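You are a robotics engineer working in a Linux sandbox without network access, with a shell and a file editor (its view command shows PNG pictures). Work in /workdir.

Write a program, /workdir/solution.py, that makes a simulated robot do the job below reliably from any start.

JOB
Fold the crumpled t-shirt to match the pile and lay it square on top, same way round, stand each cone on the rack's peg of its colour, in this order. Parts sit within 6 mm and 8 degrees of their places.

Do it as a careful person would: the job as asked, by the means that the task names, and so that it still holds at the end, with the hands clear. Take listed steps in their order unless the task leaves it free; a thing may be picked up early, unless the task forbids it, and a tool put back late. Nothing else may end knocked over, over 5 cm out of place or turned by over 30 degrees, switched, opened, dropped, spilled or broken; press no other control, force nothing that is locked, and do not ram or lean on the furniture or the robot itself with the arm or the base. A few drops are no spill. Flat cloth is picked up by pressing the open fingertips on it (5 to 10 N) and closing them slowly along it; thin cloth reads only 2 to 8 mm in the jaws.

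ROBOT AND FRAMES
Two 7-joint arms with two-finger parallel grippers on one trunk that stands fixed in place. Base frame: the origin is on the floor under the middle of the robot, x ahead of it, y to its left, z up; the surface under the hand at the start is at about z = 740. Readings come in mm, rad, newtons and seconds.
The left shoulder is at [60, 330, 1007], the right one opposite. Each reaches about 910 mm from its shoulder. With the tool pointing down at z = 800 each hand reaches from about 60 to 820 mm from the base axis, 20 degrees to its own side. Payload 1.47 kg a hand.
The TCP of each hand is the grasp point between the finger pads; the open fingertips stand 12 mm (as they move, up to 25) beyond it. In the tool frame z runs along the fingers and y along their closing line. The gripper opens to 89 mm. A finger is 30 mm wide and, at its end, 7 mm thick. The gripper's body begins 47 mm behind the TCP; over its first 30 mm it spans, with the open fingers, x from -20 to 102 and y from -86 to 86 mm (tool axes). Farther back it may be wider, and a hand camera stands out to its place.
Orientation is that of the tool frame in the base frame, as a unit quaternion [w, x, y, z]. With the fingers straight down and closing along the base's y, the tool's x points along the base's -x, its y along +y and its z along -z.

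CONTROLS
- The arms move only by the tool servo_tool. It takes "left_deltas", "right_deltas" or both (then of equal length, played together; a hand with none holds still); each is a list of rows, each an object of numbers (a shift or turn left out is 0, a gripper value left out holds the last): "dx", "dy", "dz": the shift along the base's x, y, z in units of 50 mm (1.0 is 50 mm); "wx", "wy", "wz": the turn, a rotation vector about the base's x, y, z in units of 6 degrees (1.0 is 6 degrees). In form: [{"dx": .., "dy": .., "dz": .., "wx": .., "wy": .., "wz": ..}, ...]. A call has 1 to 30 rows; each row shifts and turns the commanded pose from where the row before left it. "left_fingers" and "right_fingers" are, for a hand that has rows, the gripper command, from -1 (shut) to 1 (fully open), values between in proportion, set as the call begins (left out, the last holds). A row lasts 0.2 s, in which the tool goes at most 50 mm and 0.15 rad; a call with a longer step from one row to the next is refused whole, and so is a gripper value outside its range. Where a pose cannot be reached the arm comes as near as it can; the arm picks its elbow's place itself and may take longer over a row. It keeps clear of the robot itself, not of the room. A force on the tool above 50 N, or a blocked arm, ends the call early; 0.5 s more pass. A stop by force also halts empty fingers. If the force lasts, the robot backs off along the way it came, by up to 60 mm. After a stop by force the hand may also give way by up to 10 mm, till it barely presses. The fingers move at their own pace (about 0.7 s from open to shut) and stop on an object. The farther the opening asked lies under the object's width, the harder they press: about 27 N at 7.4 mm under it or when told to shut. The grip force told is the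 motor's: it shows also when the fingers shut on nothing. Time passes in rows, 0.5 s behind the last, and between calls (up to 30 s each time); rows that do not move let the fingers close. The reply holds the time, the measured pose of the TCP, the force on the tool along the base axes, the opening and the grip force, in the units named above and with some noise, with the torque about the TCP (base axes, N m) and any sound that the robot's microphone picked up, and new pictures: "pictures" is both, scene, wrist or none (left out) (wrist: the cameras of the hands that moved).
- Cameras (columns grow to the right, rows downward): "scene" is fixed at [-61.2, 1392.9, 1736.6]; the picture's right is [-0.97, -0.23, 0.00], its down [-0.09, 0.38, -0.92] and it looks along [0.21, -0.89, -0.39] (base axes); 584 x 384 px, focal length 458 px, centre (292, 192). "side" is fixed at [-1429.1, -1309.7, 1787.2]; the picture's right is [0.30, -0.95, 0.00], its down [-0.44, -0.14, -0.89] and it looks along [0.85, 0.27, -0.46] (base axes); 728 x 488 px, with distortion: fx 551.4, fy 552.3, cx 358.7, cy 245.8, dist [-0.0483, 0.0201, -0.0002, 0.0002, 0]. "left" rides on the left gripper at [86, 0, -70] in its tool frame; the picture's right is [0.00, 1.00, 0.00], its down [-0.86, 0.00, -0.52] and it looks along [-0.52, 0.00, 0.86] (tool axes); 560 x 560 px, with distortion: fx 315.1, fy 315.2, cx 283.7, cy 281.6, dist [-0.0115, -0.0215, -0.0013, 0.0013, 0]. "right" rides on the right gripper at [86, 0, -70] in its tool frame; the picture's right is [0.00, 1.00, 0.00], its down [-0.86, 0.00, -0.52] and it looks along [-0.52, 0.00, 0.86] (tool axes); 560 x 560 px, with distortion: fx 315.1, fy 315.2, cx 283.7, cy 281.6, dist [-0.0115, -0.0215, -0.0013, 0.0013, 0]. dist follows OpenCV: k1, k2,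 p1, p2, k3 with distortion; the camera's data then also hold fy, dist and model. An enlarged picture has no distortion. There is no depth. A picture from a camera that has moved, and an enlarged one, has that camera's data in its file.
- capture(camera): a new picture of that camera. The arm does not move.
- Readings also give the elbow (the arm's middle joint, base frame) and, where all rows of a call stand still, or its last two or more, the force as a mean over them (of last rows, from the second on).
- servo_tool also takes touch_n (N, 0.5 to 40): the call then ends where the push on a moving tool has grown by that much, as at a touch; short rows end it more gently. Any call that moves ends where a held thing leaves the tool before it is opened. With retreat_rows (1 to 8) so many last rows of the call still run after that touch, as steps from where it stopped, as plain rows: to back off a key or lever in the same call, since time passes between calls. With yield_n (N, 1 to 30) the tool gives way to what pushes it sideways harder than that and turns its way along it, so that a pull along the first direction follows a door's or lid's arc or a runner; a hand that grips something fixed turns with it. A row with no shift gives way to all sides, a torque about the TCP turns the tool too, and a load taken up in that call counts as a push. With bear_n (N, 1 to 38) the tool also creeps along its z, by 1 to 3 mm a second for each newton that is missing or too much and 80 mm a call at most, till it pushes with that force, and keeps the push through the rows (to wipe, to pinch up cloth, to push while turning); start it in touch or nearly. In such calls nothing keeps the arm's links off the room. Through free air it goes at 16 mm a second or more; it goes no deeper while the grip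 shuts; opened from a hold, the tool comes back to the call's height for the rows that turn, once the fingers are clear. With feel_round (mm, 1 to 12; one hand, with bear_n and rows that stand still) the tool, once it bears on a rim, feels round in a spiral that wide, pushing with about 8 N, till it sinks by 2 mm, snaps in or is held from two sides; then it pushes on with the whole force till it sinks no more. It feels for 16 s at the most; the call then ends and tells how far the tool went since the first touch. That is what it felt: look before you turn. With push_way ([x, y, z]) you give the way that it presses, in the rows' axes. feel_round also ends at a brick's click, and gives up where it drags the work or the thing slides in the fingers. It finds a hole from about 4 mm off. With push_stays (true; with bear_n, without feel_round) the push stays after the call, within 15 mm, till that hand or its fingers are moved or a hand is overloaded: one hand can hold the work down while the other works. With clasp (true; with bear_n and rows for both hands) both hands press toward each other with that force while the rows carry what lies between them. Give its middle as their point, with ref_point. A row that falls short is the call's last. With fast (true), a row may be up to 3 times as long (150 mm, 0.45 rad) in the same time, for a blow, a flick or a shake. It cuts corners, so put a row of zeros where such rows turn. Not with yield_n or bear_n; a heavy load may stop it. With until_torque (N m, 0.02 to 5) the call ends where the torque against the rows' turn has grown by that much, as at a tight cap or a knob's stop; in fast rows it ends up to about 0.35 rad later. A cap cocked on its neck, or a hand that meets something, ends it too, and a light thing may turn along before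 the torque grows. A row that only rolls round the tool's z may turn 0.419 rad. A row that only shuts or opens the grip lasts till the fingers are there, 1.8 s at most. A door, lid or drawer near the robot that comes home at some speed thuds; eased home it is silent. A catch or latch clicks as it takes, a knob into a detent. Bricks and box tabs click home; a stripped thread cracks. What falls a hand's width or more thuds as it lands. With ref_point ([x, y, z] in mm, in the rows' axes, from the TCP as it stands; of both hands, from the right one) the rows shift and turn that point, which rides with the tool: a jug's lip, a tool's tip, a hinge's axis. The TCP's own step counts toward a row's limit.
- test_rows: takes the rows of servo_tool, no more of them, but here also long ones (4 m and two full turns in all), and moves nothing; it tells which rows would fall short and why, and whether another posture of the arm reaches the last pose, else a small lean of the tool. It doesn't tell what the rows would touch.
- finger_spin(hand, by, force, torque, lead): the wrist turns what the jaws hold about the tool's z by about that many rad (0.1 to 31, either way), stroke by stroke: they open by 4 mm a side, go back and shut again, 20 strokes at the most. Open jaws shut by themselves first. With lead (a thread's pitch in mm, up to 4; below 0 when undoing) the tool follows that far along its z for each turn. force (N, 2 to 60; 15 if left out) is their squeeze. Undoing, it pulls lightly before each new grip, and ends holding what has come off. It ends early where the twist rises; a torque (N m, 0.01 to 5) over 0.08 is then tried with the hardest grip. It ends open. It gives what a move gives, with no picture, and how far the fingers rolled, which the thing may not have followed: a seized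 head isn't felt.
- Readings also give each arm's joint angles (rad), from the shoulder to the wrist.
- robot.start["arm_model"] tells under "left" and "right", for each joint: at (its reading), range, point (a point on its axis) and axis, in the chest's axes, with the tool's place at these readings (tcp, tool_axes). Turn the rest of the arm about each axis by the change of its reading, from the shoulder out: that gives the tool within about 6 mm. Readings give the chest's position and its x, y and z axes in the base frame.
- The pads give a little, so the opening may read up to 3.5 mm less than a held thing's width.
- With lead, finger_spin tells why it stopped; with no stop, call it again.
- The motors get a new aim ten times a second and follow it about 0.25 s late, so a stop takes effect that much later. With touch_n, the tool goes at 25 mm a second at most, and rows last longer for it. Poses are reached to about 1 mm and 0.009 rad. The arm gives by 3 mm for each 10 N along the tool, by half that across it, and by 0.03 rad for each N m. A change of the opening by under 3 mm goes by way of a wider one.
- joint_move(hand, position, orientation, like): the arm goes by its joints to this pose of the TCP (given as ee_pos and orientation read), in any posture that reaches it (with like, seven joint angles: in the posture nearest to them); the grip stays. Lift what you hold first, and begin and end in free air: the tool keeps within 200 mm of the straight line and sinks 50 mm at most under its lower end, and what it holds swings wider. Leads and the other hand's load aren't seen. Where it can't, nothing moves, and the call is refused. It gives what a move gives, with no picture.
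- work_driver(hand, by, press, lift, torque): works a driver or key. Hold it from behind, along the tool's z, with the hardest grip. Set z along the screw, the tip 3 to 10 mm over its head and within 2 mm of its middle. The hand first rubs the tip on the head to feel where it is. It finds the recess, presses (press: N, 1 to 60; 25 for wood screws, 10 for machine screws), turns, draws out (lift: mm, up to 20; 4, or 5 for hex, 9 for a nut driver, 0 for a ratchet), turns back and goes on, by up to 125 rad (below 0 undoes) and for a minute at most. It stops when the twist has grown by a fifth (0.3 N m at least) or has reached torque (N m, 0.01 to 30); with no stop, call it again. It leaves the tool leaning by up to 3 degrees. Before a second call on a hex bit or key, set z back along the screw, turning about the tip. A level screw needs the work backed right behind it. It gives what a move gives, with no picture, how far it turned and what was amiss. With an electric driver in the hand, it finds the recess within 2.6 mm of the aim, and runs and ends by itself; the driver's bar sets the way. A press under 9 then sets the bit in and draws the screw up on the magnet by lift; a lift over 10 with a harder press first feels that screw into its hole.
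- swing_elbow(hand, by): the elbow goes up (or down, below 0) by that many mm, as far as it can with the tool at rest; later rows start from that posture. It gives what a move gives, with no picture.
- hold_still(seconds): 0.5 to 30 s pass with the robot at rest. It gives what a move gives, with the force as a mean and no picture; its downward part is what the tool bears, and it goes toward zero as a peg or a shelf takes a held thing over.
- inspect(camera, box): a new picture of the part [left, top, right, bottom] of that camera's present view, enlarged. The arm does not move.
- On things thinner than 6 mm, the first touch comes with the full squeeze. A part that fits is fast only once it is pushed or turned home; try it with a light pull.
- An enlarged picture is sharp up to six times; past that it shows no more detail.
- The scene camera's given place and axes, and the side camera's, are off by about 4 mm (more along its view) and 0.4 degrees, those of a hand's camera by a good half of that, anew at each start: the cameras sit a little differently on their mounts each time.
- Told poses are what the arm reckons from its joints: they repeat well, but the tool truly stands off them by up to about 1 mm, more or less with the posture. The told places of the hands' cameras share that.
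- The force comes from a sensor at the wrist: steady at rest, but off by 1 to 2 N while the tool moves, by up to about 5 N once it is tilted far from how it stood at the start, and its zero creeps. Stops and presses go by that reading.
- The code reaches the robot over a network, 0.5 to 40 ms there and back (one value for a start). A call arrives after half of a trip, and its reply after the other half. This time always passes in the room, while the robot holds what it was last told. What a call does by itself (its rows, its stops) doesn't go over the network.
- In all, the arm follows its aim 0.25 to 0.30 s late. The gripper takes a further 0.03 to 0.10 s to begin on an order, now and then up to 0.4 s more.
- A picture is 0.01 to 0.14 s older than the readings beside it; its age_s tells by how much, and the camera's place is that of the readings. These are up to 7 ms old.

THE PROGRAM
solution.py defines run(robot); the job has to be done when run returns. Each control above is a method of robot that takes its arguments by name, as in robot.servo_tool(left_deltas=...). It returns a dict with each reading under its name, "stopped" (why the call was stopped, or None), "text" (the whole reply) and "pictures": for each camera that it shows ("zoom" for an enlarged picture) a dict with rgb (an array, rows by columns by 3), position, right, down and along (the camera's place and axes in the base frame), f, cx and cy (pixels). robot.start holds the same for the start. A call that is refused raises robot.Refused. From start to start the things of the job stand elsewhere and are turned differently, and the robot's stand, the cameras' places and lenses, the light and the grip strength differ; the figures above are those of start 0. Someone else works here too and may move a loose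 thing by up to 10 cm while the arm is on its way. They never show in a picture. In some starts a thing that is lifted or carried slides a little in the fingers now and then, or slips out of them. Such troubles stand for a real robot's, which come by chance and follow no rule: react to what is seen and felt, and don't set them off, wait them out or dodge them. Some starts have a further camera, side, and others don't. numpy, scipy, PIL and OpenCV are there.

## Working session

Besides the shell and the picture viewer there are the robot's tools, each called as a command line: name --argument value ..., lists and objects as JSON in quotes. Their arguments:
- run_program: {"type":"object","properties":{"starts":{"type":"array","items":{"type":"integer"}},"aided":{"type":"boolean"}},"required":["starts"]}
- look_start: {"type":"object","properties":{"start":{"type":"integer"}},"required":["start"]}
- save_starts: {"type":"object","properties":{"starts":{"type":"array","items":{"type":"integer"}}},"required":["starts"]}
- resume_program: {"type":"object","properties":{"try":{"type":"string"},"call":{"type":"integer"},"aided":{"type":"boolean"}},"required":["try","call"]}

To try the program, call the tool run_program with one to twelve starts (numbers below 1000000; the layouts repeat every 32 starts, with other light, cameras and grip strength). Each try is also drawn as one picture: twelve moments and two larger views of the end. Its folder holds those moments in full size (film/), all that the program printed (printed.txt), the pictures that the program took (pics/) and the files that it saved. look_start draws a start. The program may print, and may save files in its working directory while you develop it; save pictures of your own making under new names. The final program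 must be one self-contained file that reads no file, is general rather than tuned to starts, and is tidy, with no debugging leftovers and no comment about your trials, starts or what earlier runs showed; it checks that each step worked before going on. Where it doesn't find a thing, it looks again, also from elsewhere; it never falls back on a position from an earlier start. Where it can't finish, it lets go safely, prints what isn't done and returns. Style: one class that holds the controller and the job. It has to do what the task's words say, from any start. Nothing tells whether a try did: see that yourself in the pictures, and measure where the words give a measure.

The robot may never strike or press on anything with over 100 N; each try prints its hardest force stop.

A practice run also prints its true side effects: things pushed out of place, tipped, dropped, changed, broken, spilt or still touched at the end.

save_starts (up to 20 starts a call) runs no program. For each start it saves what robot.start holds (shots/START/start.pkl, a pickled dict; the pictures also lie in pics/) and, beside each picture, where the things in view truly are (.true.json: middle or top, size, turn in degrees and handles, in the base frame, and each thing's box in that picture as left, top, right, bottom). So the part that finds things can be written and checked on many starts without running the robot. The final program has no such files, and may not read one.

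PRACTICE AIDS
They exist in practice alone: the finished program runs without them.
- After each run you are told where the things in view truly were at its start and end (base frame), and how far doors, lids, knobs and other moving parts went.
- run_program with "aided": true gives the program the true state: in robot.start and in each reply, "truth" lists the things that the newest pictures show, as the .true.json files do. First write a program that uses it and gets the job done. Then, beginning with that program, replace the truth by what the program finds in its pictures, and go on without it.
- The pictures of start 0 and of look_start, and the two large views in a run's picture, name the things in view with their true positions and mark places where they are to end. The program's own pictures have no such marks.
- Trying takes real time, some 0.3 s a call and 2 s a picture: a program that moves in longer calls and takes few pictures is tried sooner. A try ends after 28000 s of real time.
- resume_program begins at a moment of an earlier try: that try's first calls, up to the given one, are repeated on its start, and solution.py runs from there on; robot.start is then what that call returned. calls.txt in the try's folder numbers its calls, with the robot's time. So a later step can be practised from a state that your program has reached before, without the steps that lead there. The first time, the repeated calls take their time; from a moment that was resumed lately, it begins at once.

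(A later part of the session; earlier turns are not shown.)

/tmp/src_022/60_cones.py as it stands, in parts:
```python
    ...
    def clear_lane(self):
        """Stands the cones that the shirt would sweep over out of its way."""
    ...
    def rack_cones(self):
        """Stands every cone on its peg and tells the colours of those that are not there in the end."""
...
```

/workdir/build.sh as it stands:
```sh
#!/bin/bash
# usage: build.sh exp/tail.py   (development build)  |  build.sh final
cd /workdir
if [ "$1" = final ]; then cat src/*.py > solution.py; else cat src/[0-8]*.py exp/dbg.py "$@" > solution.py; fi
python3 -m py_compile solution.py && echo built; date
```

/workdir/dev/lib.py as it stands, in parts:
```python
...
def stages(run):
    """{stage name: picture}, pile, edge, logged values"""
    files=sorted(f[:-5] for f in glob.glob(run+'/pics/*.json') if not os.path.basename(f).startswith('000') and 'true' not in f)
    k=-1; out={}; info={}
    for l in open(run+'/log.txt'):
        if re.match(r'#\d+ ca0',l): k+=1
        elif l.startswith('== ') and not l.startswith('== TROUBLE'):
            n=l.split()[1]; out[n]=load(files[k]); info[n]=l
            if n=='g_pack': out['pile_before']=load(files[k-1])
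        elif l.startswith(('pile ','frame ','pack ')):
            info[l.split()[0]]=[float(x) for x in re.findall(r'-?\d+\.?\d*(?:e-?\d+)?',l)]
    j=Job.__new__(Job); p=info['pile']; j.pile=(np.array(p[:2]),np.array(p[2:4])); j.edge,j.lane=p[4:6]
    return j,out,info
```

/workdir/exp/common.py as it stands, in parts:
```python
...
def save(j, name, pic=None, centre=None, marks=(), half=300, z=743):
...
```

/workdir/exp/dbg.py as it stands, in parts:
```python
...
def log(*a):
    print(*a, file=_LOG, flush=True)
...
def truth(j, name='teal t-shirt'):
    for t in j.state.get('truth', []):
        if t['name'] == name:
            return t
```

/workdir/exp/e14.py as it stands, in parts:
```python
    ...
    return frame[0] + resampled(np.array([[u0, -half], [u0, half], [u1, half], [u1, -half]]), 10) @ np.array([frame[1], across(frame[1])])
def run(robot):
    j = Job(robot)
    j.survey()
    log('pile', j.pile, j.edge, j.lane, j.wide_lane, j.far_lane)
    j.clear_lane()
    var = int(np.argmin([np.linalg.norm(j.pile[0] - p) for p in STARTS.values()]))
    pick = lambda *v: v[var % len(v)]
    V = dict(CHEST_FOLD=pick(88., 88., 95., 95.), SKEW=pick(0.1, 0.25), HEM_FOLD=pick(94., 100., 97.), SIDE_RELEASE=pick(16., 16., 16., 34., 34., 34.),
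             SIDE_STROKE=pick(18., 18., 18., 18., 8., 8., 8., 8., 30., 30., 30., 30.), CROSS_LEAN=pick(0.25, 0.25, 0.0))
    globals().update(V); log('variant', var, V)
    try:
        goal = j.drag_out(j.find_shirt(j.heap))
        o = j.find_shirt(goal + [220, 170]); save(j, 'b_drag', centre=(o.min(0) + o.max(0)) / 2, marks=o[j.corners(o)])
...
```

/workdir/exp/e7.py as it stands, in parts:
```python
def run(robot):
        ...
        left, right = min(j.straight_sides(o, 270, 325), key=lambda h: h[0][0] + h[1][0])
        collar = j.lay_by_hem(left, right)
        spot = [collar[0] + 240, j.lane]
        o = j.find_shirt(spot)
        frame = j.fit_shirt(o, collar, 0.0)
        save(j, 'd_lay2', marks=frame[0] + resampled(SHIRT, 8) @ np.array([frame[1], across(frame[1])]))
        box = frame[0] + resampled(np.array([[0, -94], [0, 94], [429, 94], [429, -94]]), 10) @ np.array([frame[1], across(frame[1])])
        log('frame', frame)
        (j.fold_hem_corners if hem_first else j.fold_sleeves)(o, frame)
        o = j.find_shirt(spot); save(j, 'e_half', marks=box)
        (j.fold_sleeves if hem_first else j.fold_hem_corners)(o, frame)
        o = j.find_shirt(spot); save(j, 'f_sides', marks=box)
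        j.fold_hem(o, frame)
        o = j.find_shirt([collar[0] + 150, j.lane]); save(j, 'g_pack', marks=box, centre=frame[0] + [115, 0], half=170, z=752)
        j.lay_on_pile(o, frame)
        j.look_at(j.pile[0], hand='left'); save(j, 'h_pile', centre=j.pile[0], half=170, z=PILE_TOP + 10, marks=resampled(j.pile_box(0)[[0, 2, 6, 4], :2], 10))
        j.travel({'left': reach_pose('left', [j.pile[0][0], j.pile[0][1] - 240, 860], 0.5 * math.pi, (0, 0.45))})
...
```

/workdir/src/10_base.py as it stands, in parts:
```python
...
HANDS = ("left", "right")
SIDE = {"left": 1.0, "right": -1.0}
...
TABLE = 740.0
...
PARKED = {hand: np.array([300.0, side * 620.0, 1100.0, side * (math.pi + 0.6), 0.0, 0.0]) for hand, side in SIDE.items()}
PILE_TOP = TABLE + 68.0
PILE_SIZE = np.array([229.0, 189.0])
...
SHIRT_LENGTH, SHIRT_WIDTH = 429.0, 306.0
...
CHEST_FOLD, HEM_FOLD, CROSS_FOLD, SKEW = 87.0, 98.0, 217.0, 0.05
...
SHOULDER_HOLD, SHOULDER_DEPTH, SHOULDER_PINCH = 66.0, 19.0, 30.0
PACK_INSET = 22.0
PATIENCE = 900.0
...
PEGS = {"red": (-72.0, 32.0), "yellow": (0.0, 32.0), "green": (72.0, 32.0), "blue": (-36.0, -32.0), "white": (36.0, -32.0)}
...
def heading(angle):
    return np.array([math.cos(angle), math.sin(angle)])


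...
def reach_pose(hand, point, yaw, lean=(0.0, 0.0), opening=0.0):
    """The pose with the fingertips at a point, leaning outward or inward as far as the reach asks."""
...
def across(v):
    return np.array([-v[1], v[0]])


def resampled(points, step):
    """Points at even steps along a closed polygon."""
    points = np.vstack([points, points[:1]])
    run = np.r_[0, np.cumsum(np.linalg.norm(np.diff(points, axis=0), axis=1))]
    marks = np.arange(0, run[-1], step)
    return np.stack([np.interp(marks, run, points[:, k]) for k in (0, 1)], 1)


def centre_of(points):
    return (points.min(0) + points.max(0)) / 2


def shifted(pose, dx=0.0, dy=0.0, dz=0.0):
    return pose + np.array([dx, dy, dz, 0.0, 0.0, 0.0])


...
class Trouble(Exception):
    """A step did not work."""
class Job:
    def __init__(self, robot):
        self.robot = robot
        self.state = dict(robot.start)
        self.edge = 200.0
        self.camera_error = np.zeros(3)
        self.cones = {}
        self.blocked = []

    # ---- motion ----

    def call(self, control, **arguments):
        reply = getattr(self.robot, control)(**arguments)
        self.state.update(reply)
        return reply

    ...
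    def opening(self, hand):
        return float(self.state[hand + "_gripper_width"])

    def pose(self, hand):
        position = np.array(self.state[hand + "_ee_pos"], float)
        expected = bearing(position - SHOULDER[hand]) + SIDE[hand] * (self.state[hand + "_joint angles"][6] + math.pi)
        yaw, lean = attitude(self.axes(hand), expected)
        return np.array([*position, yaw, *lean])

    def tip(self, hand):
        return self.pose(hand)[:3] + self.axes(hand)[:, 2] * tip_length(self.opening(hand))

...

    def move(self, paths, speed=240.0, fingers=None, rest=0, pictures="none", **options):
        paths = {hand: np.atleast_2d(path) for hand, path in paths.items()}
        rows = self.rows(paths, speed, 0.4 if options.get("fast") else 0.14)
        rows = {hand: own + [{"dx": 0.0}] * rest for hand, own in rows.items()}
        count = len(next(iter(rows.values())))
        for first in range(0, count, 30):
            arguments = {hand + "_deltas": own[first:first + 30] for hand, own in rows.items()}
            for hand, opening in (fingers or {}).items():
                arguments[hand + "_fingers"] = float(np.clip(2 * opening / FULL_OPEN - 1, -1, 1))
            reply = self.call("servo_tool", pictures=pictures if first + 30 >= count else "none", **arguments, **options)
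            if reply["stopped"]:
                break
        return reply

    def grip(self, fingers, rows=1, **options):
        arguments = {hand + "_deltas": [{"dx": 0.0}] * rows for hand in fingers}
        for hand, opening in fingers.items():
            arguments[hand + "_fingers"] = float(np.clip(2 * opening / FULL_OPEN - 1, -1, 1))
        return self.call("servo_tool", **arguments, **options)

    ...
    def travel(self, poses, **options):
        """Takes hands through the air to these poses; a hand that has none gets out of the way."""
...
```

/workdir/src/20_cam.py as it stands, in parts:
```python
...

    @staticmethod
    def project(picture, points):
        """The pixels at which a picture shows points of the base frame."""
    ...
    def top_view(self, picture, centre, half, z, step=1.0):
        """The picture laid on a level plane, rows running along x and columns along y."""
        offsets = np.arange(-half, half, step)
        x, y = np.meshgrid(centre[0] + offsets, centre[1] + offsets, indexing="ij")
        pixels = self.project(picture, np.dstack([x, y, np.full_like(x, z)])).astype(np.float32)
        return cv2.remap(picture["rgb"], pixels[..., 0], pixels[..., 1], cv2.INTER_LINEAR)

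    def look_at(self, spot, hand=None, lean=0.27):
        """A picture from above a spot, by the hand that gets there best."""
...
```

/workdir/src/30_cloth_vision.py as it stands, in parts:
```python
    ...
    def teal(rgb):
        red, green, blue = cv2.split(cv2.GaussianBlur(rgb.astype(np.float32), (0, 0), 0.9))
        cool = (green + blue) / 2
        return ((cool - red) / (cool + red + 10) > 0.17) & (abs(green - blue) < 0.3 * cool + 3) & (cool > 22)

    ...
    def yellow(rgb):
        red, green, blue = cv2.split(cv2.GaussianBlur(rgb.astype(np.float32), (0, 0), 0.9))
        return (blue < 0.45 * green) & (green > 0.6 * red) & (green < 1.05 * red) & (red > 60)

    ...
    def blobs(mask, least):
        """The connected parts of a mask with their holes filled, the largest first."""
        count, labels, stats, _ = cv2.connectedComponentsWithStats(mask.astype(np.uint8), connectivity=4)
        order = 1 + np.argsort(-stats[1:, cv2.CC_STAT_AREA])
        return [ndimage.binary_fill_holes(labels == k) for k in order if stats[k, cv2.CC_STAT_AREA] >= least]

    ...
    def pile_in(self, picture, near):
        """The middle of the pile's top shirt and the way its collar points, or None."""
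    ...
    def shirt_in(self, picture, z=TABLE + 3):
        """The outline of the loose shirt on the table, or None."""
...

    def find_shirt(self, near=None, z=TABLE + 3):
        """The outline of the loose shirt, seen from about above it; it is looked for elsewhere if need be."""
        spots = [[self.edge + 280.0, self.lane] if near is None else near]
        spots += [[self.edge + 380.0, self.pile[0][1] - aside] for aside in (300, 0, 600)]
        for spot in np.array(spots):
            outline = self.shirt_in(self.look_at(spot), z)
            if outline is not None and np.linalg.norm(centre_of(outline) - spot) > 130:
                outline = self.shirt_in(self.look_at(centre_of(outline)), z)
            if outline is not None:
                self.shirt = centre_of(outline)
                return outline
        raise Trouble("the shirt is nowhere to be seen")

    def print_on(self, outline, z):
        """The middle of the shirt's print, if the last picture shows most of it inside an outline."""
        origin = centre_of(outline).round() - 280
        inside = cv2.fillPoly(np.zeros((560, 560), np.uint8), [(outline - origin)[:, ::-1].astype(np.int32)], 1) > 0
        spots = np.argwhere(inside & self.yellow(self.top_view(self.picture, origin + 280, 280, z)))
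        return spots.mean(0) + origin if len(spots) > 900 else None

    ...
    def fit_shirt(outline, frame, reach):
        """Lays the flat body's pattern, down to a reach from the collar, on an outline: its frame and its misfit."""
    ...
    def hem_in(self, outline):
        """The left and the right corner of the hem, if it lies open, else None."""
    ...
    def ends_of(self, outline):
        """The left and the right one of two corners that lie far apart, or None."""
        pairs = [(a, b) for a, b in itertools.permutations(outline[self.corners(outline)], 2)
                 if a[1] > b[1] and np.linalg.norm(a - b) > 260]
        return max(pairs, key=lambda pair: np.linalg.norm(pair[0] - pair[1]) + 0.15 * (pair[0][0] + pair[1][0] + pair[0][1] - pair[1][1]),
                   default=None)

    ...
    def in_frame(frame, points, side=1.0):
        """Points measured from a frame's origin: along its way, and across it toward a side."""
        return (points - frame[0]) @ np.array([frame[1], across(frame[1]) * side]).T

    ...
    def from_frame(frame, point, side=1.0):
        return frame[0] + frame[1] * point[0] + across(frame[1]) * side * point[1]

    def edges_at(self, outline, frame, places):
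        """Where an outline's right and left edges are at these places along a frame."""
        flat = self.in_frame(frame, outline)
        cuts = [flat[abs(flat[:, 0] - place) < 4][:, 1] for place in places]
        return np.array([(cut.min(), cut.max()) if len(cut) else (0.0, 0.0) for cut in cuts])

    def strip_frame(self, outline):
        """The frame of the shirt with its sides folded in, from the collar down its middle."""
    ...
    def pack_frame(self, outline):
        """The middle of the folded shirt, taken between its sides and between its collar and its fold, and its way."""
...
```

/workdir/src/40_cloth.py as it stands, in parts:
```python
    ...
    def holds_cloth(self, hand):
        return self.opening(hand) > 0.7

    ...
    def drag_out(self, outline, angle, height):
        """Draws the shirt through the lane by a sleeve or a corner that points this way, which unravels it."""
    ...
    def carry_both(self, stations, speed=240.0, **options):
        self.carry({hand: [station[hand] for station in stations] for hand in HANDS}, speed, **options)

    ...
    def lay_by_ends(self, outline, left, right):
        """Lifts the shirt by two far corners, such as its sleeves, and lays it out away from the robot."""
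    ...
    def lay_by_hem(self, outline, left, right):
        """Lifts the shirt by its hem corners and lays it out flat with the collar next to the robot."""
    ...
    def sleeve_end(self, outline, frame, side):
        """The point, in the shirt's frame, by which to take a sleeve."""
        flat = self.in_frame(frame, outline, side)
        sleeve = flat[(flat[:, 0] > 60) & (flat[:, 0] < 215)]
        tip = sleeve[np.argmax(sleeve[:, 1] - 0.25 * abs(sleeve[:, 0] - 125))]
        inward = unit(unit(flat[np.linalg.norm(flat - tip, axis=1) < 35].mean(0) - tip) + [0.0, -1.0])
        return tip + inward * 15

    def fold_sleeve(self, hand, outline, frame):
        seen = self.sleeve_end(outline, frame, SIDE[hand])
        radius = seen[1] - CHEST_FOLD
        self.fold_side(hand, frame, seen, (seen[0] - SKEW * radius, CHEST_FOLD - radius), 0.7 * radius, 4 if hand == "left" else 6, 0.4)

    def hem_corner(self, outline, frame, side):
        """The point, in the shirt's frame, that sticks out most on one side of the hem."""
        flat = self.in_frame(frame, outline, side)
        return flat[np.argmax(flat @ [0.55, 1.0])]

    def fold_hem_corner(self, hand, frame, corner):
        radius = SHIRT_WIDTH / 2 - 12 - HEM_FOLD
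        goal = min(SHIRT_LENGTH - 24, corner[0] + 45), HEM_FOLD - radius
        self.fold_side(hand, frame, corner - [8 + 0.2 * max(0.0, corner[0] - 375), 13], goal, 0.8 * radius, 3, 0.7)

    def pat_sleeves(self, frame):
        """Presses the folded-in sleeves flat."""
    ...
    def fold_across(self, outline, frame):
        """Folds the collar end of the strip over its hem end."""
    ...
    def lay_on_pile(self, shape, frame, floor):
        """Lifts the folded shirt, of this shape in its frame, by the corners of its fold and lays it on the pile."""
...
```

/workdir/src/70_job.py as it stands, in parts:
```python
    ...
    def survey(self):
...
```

View /workdir/dev/v.jpg

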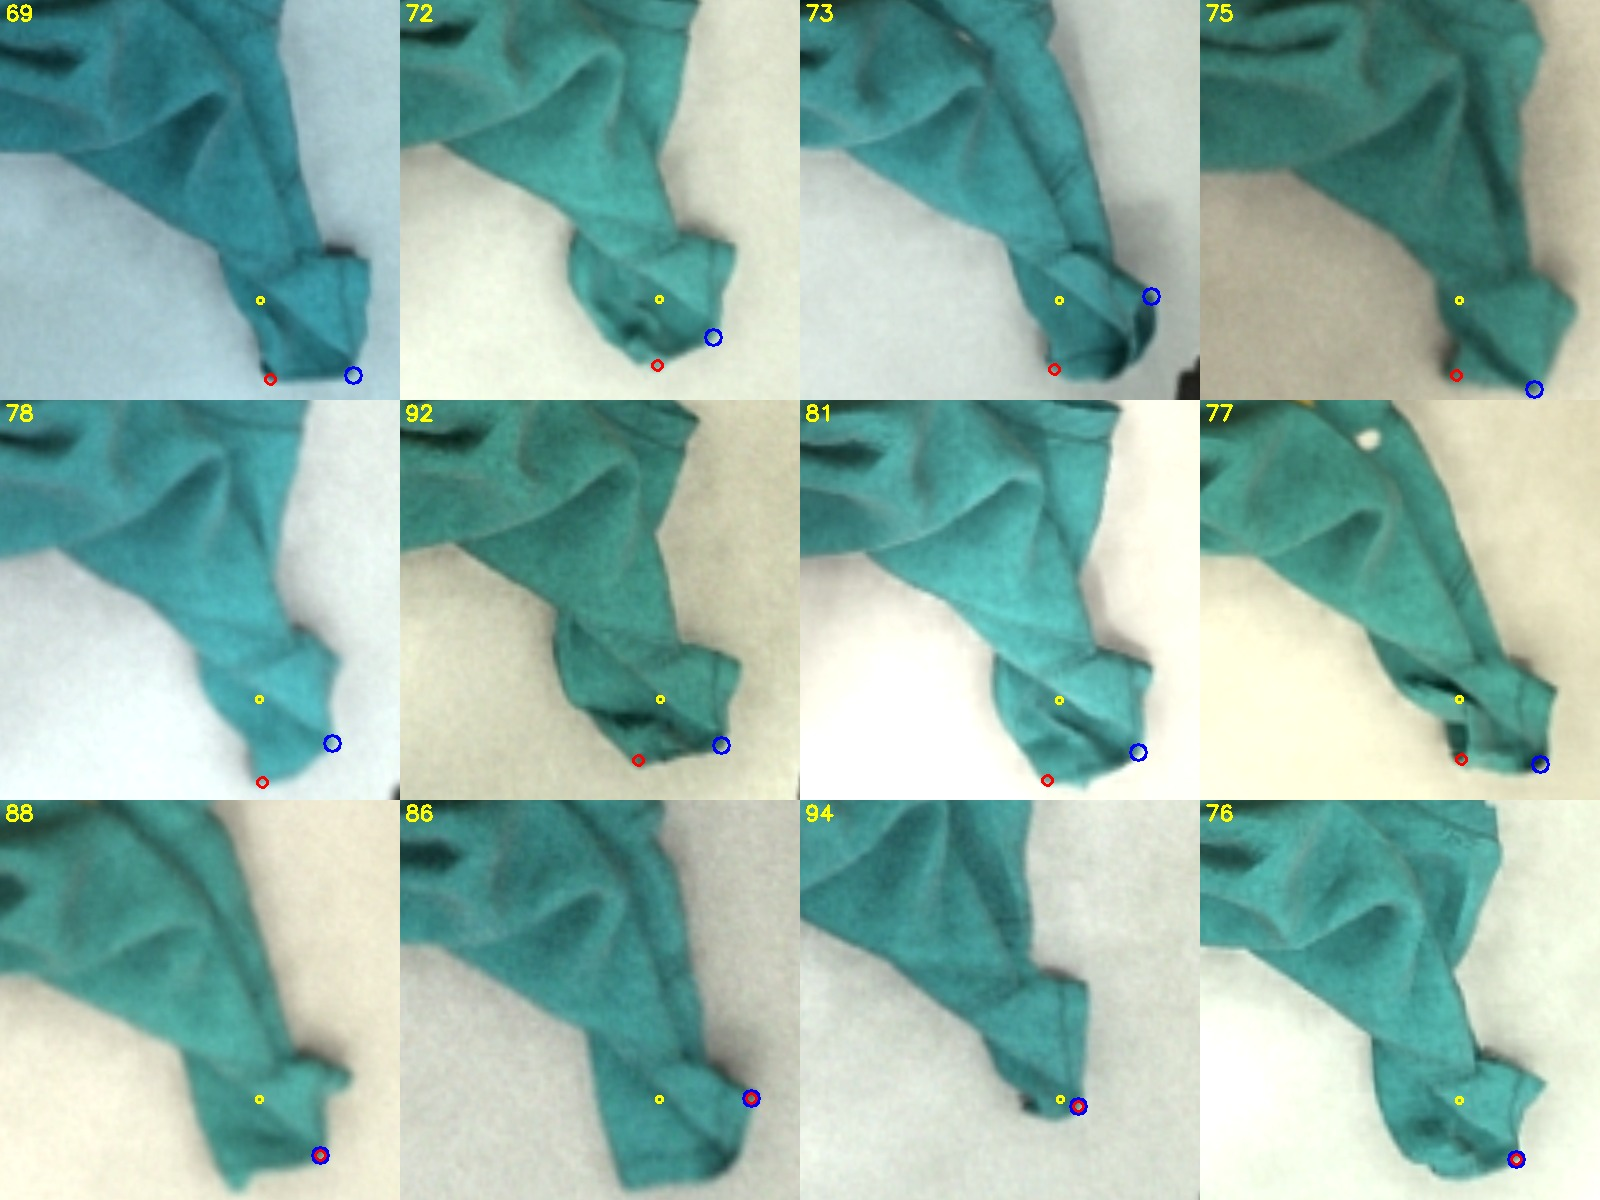

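```bash
cd /workdir && cat > dev/ed.py <<'EOF'
def sub(path, old, new):
    s=open(path).read(); assert s.count(old)==1, (path, old, s.count(old)); open(path,'w').write(s.replace(old,new))
def cut(path, start, end, new):
    s=open(path).read(); a=s.index(start); b=s.index(end,a) if end else len(s); open(path,'w').write(s[:a]+new+s[b:])
B,M,V,C,W,K,J='src/10_base.py','src/20_cam.py','src/30_cloth_vision.py','src/40_cloth.py','src/50_cone_vision.py','src/60_cones.py','src/70_job.py'
EOF
python3 - <<'EOF'
exec(open('dev/ed.py').read())
cut(V,'        pairs = [(a, b) for a, b in itertools.permutations(outline[self.corners','    @staticmethod\n    def in_frame','''        corners = outline[self.corners(outline)]
        pairs = [(a, b) for a, b in itertools.permutations(corners, 2) if a[1] > b[1] and np.linalg.norm(a - b) > 280]
        if not pairs:
            return None
        left, right = max(pairs, key=lambda pair: np.linalg.norm(pair[0] - pair[1]) + 0.15 * (pair[0][0] + pair[1][0] + pair[0][1] - pair[1][1]))
        return left, min(corners[np.linalg.norm(corners - right, axis=1) < 85], key=lambda corner: corner[0] + 0.3 * corner[1])

''')
sub(B,'''        self.blocked = []
''','''        self.blocked = []
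        self.tries = collections.Counter()
''')
open(J,'a').write('''
    # Each of the shirt's steps looks at what the step before it has left, acts and names the step to follow.

    def unravel(self):
        outline = self.find_shirt(self.shirt)
        self.tries.clear()
        if self.shirt[1] > self.lane + 150:
            self.drag_out(outline, -0.7, 200.0)
        else:
            self.drag_out(outline, 1.3, 380.0)
        return self.spread

    def spread(self):
        outline = self.find_shirt()
        hem, ends = self.hem_in(outline), self.ends_of(outline)
        if hem:
            self.lay_by_hem(outline, *hem)
            return self.fold_sleeves
        if not ends:
            return self.unravel
        self.lay_by_ends(outline, *ends)
        return self.spread

    def fold_sleeves(self):
        outline = self.find_shirt()
        frame, misfit = self.fit_shirt(outline, (np.array([outline[:, 0].max() - SHIRT_LENGTH, self.shirt[1]]), heading(0.0)), SHIRT_LENGTH)
        if misfit < 40 and self.print_on(outline, TABLE + 3) is not None:
            return self.unravel
        sleeves = min(self.sleeve_end(outline, frame, side)[1] for side in SIDE.values()) if misfit < 40 else 0.0
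        if misfit > 40 or self.tries["fold_sleeves"] < 3 and (misfit > 20 or sleeves < 158):
            return self.spread
        with contextlib.suppress(Trouble):
            for hand in HANDS:
                self.fold_sleeve(hand, outline, frame)
        return self.fold_up

    def fold_up(self):
        outline = self.find_shirt()
        frame = self.strip_frame(outline)
        collar, misfit = self.fit_shirt(outline, frame, 15.0)
        chest = self.edges_at(outline, frame, [50.0, 100.0, 150.0, 200.0]) * [-1, 1]
        corners = {hand: self.hem_corner(outline, frame, SIDE[hand]) for hand in HANDS}
        leeway = 0.0 if self.tries["fold_sleeves"] < 3 else 8.0
        if misfit > 10 or abs(self.in_frame(frame, collar[0])[1]) > 17 or abs(chest - 84).max() > 16 + leeway:
            left, right = (self.from_frame(frame, corners[hand], SIDE[hand]) for hand in HANDS)
            if left[1] - right[1] < 200:
                return self.unravel
            self.tries["fold_up"] = 0
            self.lay_by_hem(outline, left, right)
            return self.fold_sleeves
        wide = [hand for hand in HANDS if corners[hand][1] > max(chest.mean() + 8, 90.0)]
        if wide and self.tries["fold_up"] < 4:
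            for hand in wide:
                self.fold_hem_corner(hand, frame, corners[hand])
            return self.fold_up
        self.pat_sleeves(frame)
        self.fold_across(outline, frame)
        return self.stack

    def stack(self):
        self.pile = self.pile_in(self.look_at(self.pile[0], "left"), self.pile[0].round()) or self.pile
        outline = self.find_shirt(self.shirt, TABLE + 14)
        frame, floor = self.pack_frame(outline), TABLE
        shape, motif = self.in_frame(frame, outline), self.print_on(outline, TABLE + 34)
        if motif is None or (abs(np.ptp(shape, axis=0) - PACK_SIZE) > 30).any():
            return self.unravel
        motif = self.in_frame(frame, motif)
        for _ in range(3):
            self.lay_on_pile(shape, frame, floor)
            outline = self.stack_in(self.look_at(self.pile[0], "left"))
            seen = self.print_on(outline, PILE_TOP + 34)
            if seen is None or self.shirt_in(self.picture) is not None:
                return self.unravel
            offset = self.in_frame(self.pile, seen) - motif + [4.0, 0.0]
            if abs(offset).max() < 16:
                break
            frame, floor = (self.from_frame(self.pile, offset), self.pile[1]), PILE_TOP
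        self.shirt_done = abs(offset).max() < 22 and (abs(self.in_frame(self.pile, outline)) < PILE_SIZE / 2 + 15).all()
        return None

    def fold_shirt(self):
        step = self.unravel
        while step and self.state["time"] < PATIENCE:
            self.tries[step.__name__] += 1
            if self.tries[step.__name__] > 7:
                step = self.unravel
            with contextlib.suppress(Trouble):
                step = step()

    def finish(self):
        """Lets go of whatever is still held and takes the hands clear."""
        for hand in HANDS:
            if self.state[hand + "_gripper_force"] > 5 and self.holds_cloth(hand):
                self.move({hand: shifted(self.pose(hand), dz=TABLE + 15 - self.tip(hand)[2])}, touch_n=4)
                self.grip({hand: self.opening(hand) + 16}, rows=3)
        self.travel(PARKED)

    def do(self):
        self.shirt_done, cones_left = False, set(PEGS)
        try:
            self.survey()
            self.clear_lane()
            self.fold_shirt()
            cones_left = self.rack_cones()
        except (Trouble, self.robot.Refused) as trouble:
            print("Stopped:", trouble)
        self.finish()
        if not self.shirt_done:
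            print("Not done: the t-shirt does not lie neatly folded on the pile.")
        if cones_left:
            print("Not done: these cones are not on their pegs:", ", ".join(sorted(cones_left)))
''')
sub(B,'PACK_INSET = 22.0','PACK_SIZE, PACK_INSET = np.array([220.0, 180.0]), 22.0')
sub(V,'    def find_shirt(','''    def stack_in(self, picture):
        """The outline of the pile with the folded shirt on it."""
        top = self.top_view(picture, self.pile[0].round(), 260, PILE_TOP + 14)
        found = self.blobs(self.teal(top) | self.yellow(top), 20000)
        if not found:
            raise Trouble("the pile is nowhere to be seen")
        return self.outline(found[0], self.pile[0].round() - 260)

    def find_shirt(''')
open('src/90_run.py','w').write('''

def run(robot):
    Job(robot).do()
''')
EOF
cat > exp/e15.py <<'EOF'
_T = Trouble.__init__
Trouble.__init__ = lambda self, m: (_T(self, m), log('== TROUBLE', m), print(m))[0]
STARTS = {5: [481, 430], 8: [457, 350], 9: [369, 164], 11: [350, 471], 14: [420, 408], 22: [417, 324], 28: [426, 508], 17: [453, 357], 30: [378, 578], 12: [430, 485], 24: [494, 258], 13: [417, 111]}
def side_view(j, name):
    j.travel({'left': reach_pose('left', [j.pile[0][0], j.pile[0][1] - 240, 860], 0.5 * math.pi, (0, 0.45))})
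    cv2.imwrite(name + '.png', j.call('capture', camera='left')['pictures']['left']['rgb'][::-1, ::-1, ::-1][100:400, 130:430])
    log('==', name, truth(j) and truth(j)['top_z'])
def boxmarks(frame, u0, u1, half=94):
    return frame[0] + resampled(np.array([[u0, -half], [u0, half], [u1, half], [u1, -half]]), 10) @ np.array([frame[1], across(frame[1])])
N = [0]
def watch(name):
    inner = getattr(Job, name)
    def step(self):
        self.stage = name
        log('-- step', name, 't%.0f' % self.state['time'], dict(self.tries))
        return inner(self)
    step.__name__ = name
    setattr(Job, name, step)
for _n in ('unravel', 'spread', 'fold_sleeves', 'fold_up', 'stack'): watch(_n)
_find = Job.find_shirt
def _find_dbg(self, *a, **k):
    o = _find(self, *a, **k); N[0] += 1
    name = 's%02d_%s' % (N[0], self.stage)
    if self.stage == 'stack':
        f = self.pack_frame(o); save(self, name, marks=boxmarks(f, -110, 110, 90), centre=f[0], half=170, z=754); log('size', np.ptp(self.in_frame(f, o), axis=0).round())
    elif self.stage == 'fold_up':
        f = self.strip_frame(o); save(self, name, marks=boxmarks(f, 0, 429, 90))
        log('strip', self.edges_at(o, f, np.arange(50, 420, 50)).round().T.tolist(), [self.hem_corner(o, f, s).round().tolist() for s in (1, -1)])
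    else:
        save(self, name, centre=centre_of(o), marks=o[self.corners(o)])
    return o
Job.find_shirt = _find_dbg
_stack_in = Job.stack_in
def _stack_dbg(self, p):
    o = _stack_in(self, p); N[0] += 1
    save(self, 's%02d_pile' % N[0], centre=self.pile[0], half=170, z=PILE_TOP + 14, marks=boxmarks(self.pile, -110, 110, 90))
    f = self.in_frame(self.pile, o); log('onpile', f.min(0).round(), f.max(0).round())
    return o
Job.stack_in = _stack_dbg
_pat = Job.pat_sleeves
def _pat_dbg(self, frame):
    if V['PAT']:
        _pat(self, frame); self.look_at([self.edge + 280, self.lane]); N[0] += 1; save(self, 's%02d_pat' % N[0], marks=boxmarks(frame, 0, 429, 90))
Job.pat_sleeves = _pat_dbg
_shirt = Job.fold_shirt
def _shirt_dbg(self):
    global V
    log('pile', self.pile, self.edge, self.lane, self.wide_lane, self.far_lane)
    var = int(np.argmin([np.linalg.norm(self.pile[0] - p) for p in STARTS.values()]))
    V = variant(self, var); globals().update(V); log('variant', var, V)
    _shirt(self)
    log('shirt_done', self.shirt_done); side_view(self, 'z_side')
Job.fold_shirt = _shirt_dbg
def run(robot):
    Job(robot).do()
EOF
cat > exp/v15.py <<'EOF'
PATIENCE = 520.0
def variant(j, var):
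    pick = lambda *v: v[var % len(v)]
    if var in (1, 7):   # redo from the half-folded state
        inner = j.fold_up
        def fold_up():
            del j.fold_up
            o = j.find_shirt(); f = j.strip_frame(o)
            j.lay_by_hem(o, *(j.from_frame(f, j.hem_corner(o, f, s), s) for s in (1, -1)))
            return j.fold_sleeves
        j.fold_up = fold_up
    if var in (0, 10):   # one hand lets go while the shirt hangs
        stretch = j.stretch; count = [0]
        def lose(station, span, step, widest):
            count[0] += 1
            if count[0] == (1 if var == 0 else 2) + (99 if var == 10 and widest > 400 else 0) or (var == 10 and widest < 400 and count[0] < 50):
                count[0] = 100
                j.grip({'left': 30.0}, rows=4); j.grip({'left': 0.0}, rows=2); j.carry_both([station(span)])
            return stretch(station, span, step, widest)
        j.stretch = lose
    hold = pick((66., 19., 30.), (66., 19., 30.), (80., 22., 40.), (80., 22., 40.))
    return dict(SKEW=pick(0.1, 0.0, -0.1), CHEST_FOLD=pick(85., 85., 85., 88., 88., 88.), PAT=pick(1, 0), SHOULDER_HOLD=hold[0], SHOULDER_DEPTH=hold[1], SHOULDER_PINCH=hold[2])
EOF
./build.sh exp/common.py exp/e15.py exp/v15.py
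cat > /tmp/pre.py <<'EOF'
def sv(self):
    self.pile=(np.array([457.,350]),np.array([1.,0])); self.edge=300.; self.lane=2.; self.wide_lane=30.; self.far_lane=2.; self.shirt=np.array([753.,407])
Job.survey=sv; Job.clear_lane=lambda s:None; Job.rack_cones=lambda s:set()
EOF
ls runs/022_start72/pics/*.png | xargs -n1 basename | tr '\n' ' '; grep -E "ca0|^== " runs/022_start72/log.txt | cut -c1-14 | tr '\n' ' '
```

```text
built
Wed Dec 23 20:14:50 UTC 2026
000_left.png 000_right.png 000_scene.png 000_side.png 002_left.png 004_left.png 007_right.png 009_right.png 011_right.png 014_right.png 016_right.png 018_left.png 033_left.png 052_left.png 074_left.png 099_left.png 123_left.png 140_left.png 142_right.png 157_left.png 159_left.png 169_left.png 171_left.png #2 ca0 t3   #4 ca0 t4   #6 ca0 t6   #8 ca0 t8   #10 ca0 t10   #12 ca0 t12   #14 ca0 t14   #16 ca0 t16   #27 ca0 t36   == b_drag {'ce #42 ca0 t66   == c_lay1 {'ce #58 ca0 t103   == d_lay2 {'ce #78 ca0 t138   == e_half {'ce #98 ca0 t174   == f_sides {'c #113 ca0 t204  #115 ca0 t207  == g_pack {'ce #127 ca0 t234  == h_pile {'ce #129 ca0 t236  == i_side 848. #138 ca0 t251  == k_pat {'cen #140 ca0 t254  == l_side 844. 
```

```bash
cd /workdir && sed 's/if var in (1, 7)/if var in (99,)/' exp/v15.py > /tmp/v.py && ./build.sh exp/common.py exp/e15.py /tmp/v.py && PRE="$(cat /tmp/pre.py)" python3 dev/mock.py runs/022_start72 018 033 052 074 099 123 123 123 140 142 157 159 2>&1 | tail -20; grep -vE "^#" /tmp/mock/log.txt | cut -c1-220 | head -50
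```

```text
built
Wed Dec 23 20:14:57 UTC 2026
Not done: the t-shirt does not lie neatly folded on the pile.
pile (array([457., 350.]), array([1., 0.])) 300.0 2.0 30.0 2.0
variant 1 {'SKEW': 0.0, 'CHEST_FOLD': 85.0, 'PAT': 0, 'SHOULDER_HOLD': 66.0, 'SHOULDER_DEPTH': 19.0, 'SHOULDER_PINCH': 30.0}
-- step unravel t0 {'unravel': 1}
== s01_unravel {'centre': [753.0, 407.0, 772.0], 'lies_open': 0.21, 'top_z': 851.0}
-- step spread t16 {'spread': 1}
== s02_spread {'centre': [753.0, 407.0, 772.0], 'lies_open': 0.21, 'top_z': 851.0}
-- step spread t48 {'spread': 2}
== s03_spread {'centre': [753.0, 407.0, 772.0], 'lies_open': 0.21, 'top_z': 851.0}
-- step fold_sleeves t85 {'spread': 2, 'fold_sleeves': 1}
== s04_fold_sleeves {'centre': [753.0, 407.0, 772.0], 'lies_open': 0.21, 'top_z': 851.0}
-- step fold_up t104 {'spread': 2, 'fold_sleeves': 1, 'fold_up': 1}
== s05_fold_up {'centre': [753.0, 407.0, 772.0], 'lies_open': 0.21, 'top_z': 851.0}
strip [[-86.0, -84.0, -77.0, -70.0, -90.0, -118.0, -136.0, -72.0], [92.0, 86.0, 76.0, 71.0, 77.0, 113.0, 146.0, 95.0]] [[355.0, 146.0], [370.0, 131.0]]
-- step fold_up t125 {'spread': 2, 'fold_sleeves': 1, 'fold_up': 2}
== s06_fold_up {'centre': [753.0, 407.0, 772.0], 'lies_open': 0.21, 'top_z': 851.0}
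strip [[-81.0, -85.0, -84.0, -86.0, -85.0, -83.0, -78.0, -69.0], [91.0, 89.0, 83.0, 80.0, 75.0, 76.0, 93.0, 109.0]] [[402.0, 109.0], [436.0, 60.0]]
-- step fold_up t137 {'spread': 2, 'fold_sleeves': 1, 'fold_up': 3}
== s07_fold_up {'centre': [753.0, 407.0, 772.0], 'lies_open': 0.21, 'top_z': 851.0}
strip [[-81.0, -85.0, -84.0, -86.0, -85.0, -83.0, -78.0, -69.0], [91.0, 89.0, 83.0, 80.0, 75.0, 76.0, 93.0, 109.0]] [[402.0, 109.0], [436.0, 60.0]]
-- step fold_up t144 {'spread': 2, 'fold_sleeves': 1, 'fold_up': 4}
== s08_fold_up {'centre': [753.0, 407.0, 772.0], 'lies_open': 0.21, 'top_z': 851.0}
strip [[-81.0, -85.0, -84.0, -86.0, -85.0, -83.0, -78.0, -69.0], [91.0, 89.0, 83.0, 80.0, 75.0, 76.0, 93.0, 109.0]] [[402.0, 109.0], [436.0, 60.0]]
-- step stack t162 {'spread': 2, 'fold_sleeves': 1, 'fold_up': 4, 'stack': 1}
== s09_stack {'centre': [753.0, 407.0, 772.0], 'lies_open': 0.21, 'top_z': 851.0}
size [238. 205.]
== s10_pile {'centre': [753.0, 407.0, 772.0], 'lies_open': 0.21, 'top_z': 851.0}
onpile [-121.  -88.] [121. 111.]
shirt_done False
== z_side 851.0
```

```bash
cd /workdir && sed 's/if var in (1, 7)/var = 10\n    if var in (99,)/' exp/v15.py > /tmp/v.py && ./build.sh exp/common.py exp/e15.py /tmp/v.py && PRE="$(cat /tmp/pre.py)" python3 dev/mock.py runs/022_start72 018 033 052 074 099 123 123 123 123 140 142 157 159 2>&1 | tail; grep -A9 "step fold_up t1[3-9].*'fold_up': 4" /tmp/mock/log.txt | cut -c1-150;  ./build.sh exp/common.py exp/e15.py exp/v15.py
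```

```text
built
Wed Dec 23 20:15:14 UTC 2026
Not done: the t-shirt does not lie neatly folded on the pile.
-- step fold_up t145 {'spread': 2, 'fold_sleeves': 1, 'fold_up': 4}
#107 se4 t146 | L 516,2,1190 y180 l15,0 w89.0 F0,0,0 J0.0,0.0,0.0  ['']
#108 ca0 t146  ['']
== s08_fold_up {'centre': [753.0, 407.0, 772.0], 'lies_open': 0.21, 'top_z': 851.0}
strip [[-81.0, -85.0, -84.0, -86.0, -85.0, -83.0, -78.0, -69.0], [91.0, 89.0, 83.0, 80.0, 75.0, 76.0, 93.0, 109.0]] [[402.0, 109.0], [436.0, 60.0]]
#109 se3 t147 | L 412,8,946 y176 l-0,0 w52.0 F0,0,0 J0.0,0.0,0.0  ['']
#110 se17 t150 | L 480,4,824 y176 l-0,0 w52.0 F0,0,0 J0.0,0.0,0.0  ['']
#111 se15 t153 | L 426,7,827 y176 l-0,0 w16.0 F0,0,0 J0.0,0.0,0.0  ['']
#112 se2 t153 | L 426,7,915 y176 l-0,0 w16.0 F0,0,0 J0.0,0.0,0.0  ['']
#113 se4 t154 | L 516,2,1190 y180 l15,-0 w89.0 F0,0,0 J0.0,0.0,0.0  ['']
built
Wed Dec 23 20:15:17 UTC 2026
```

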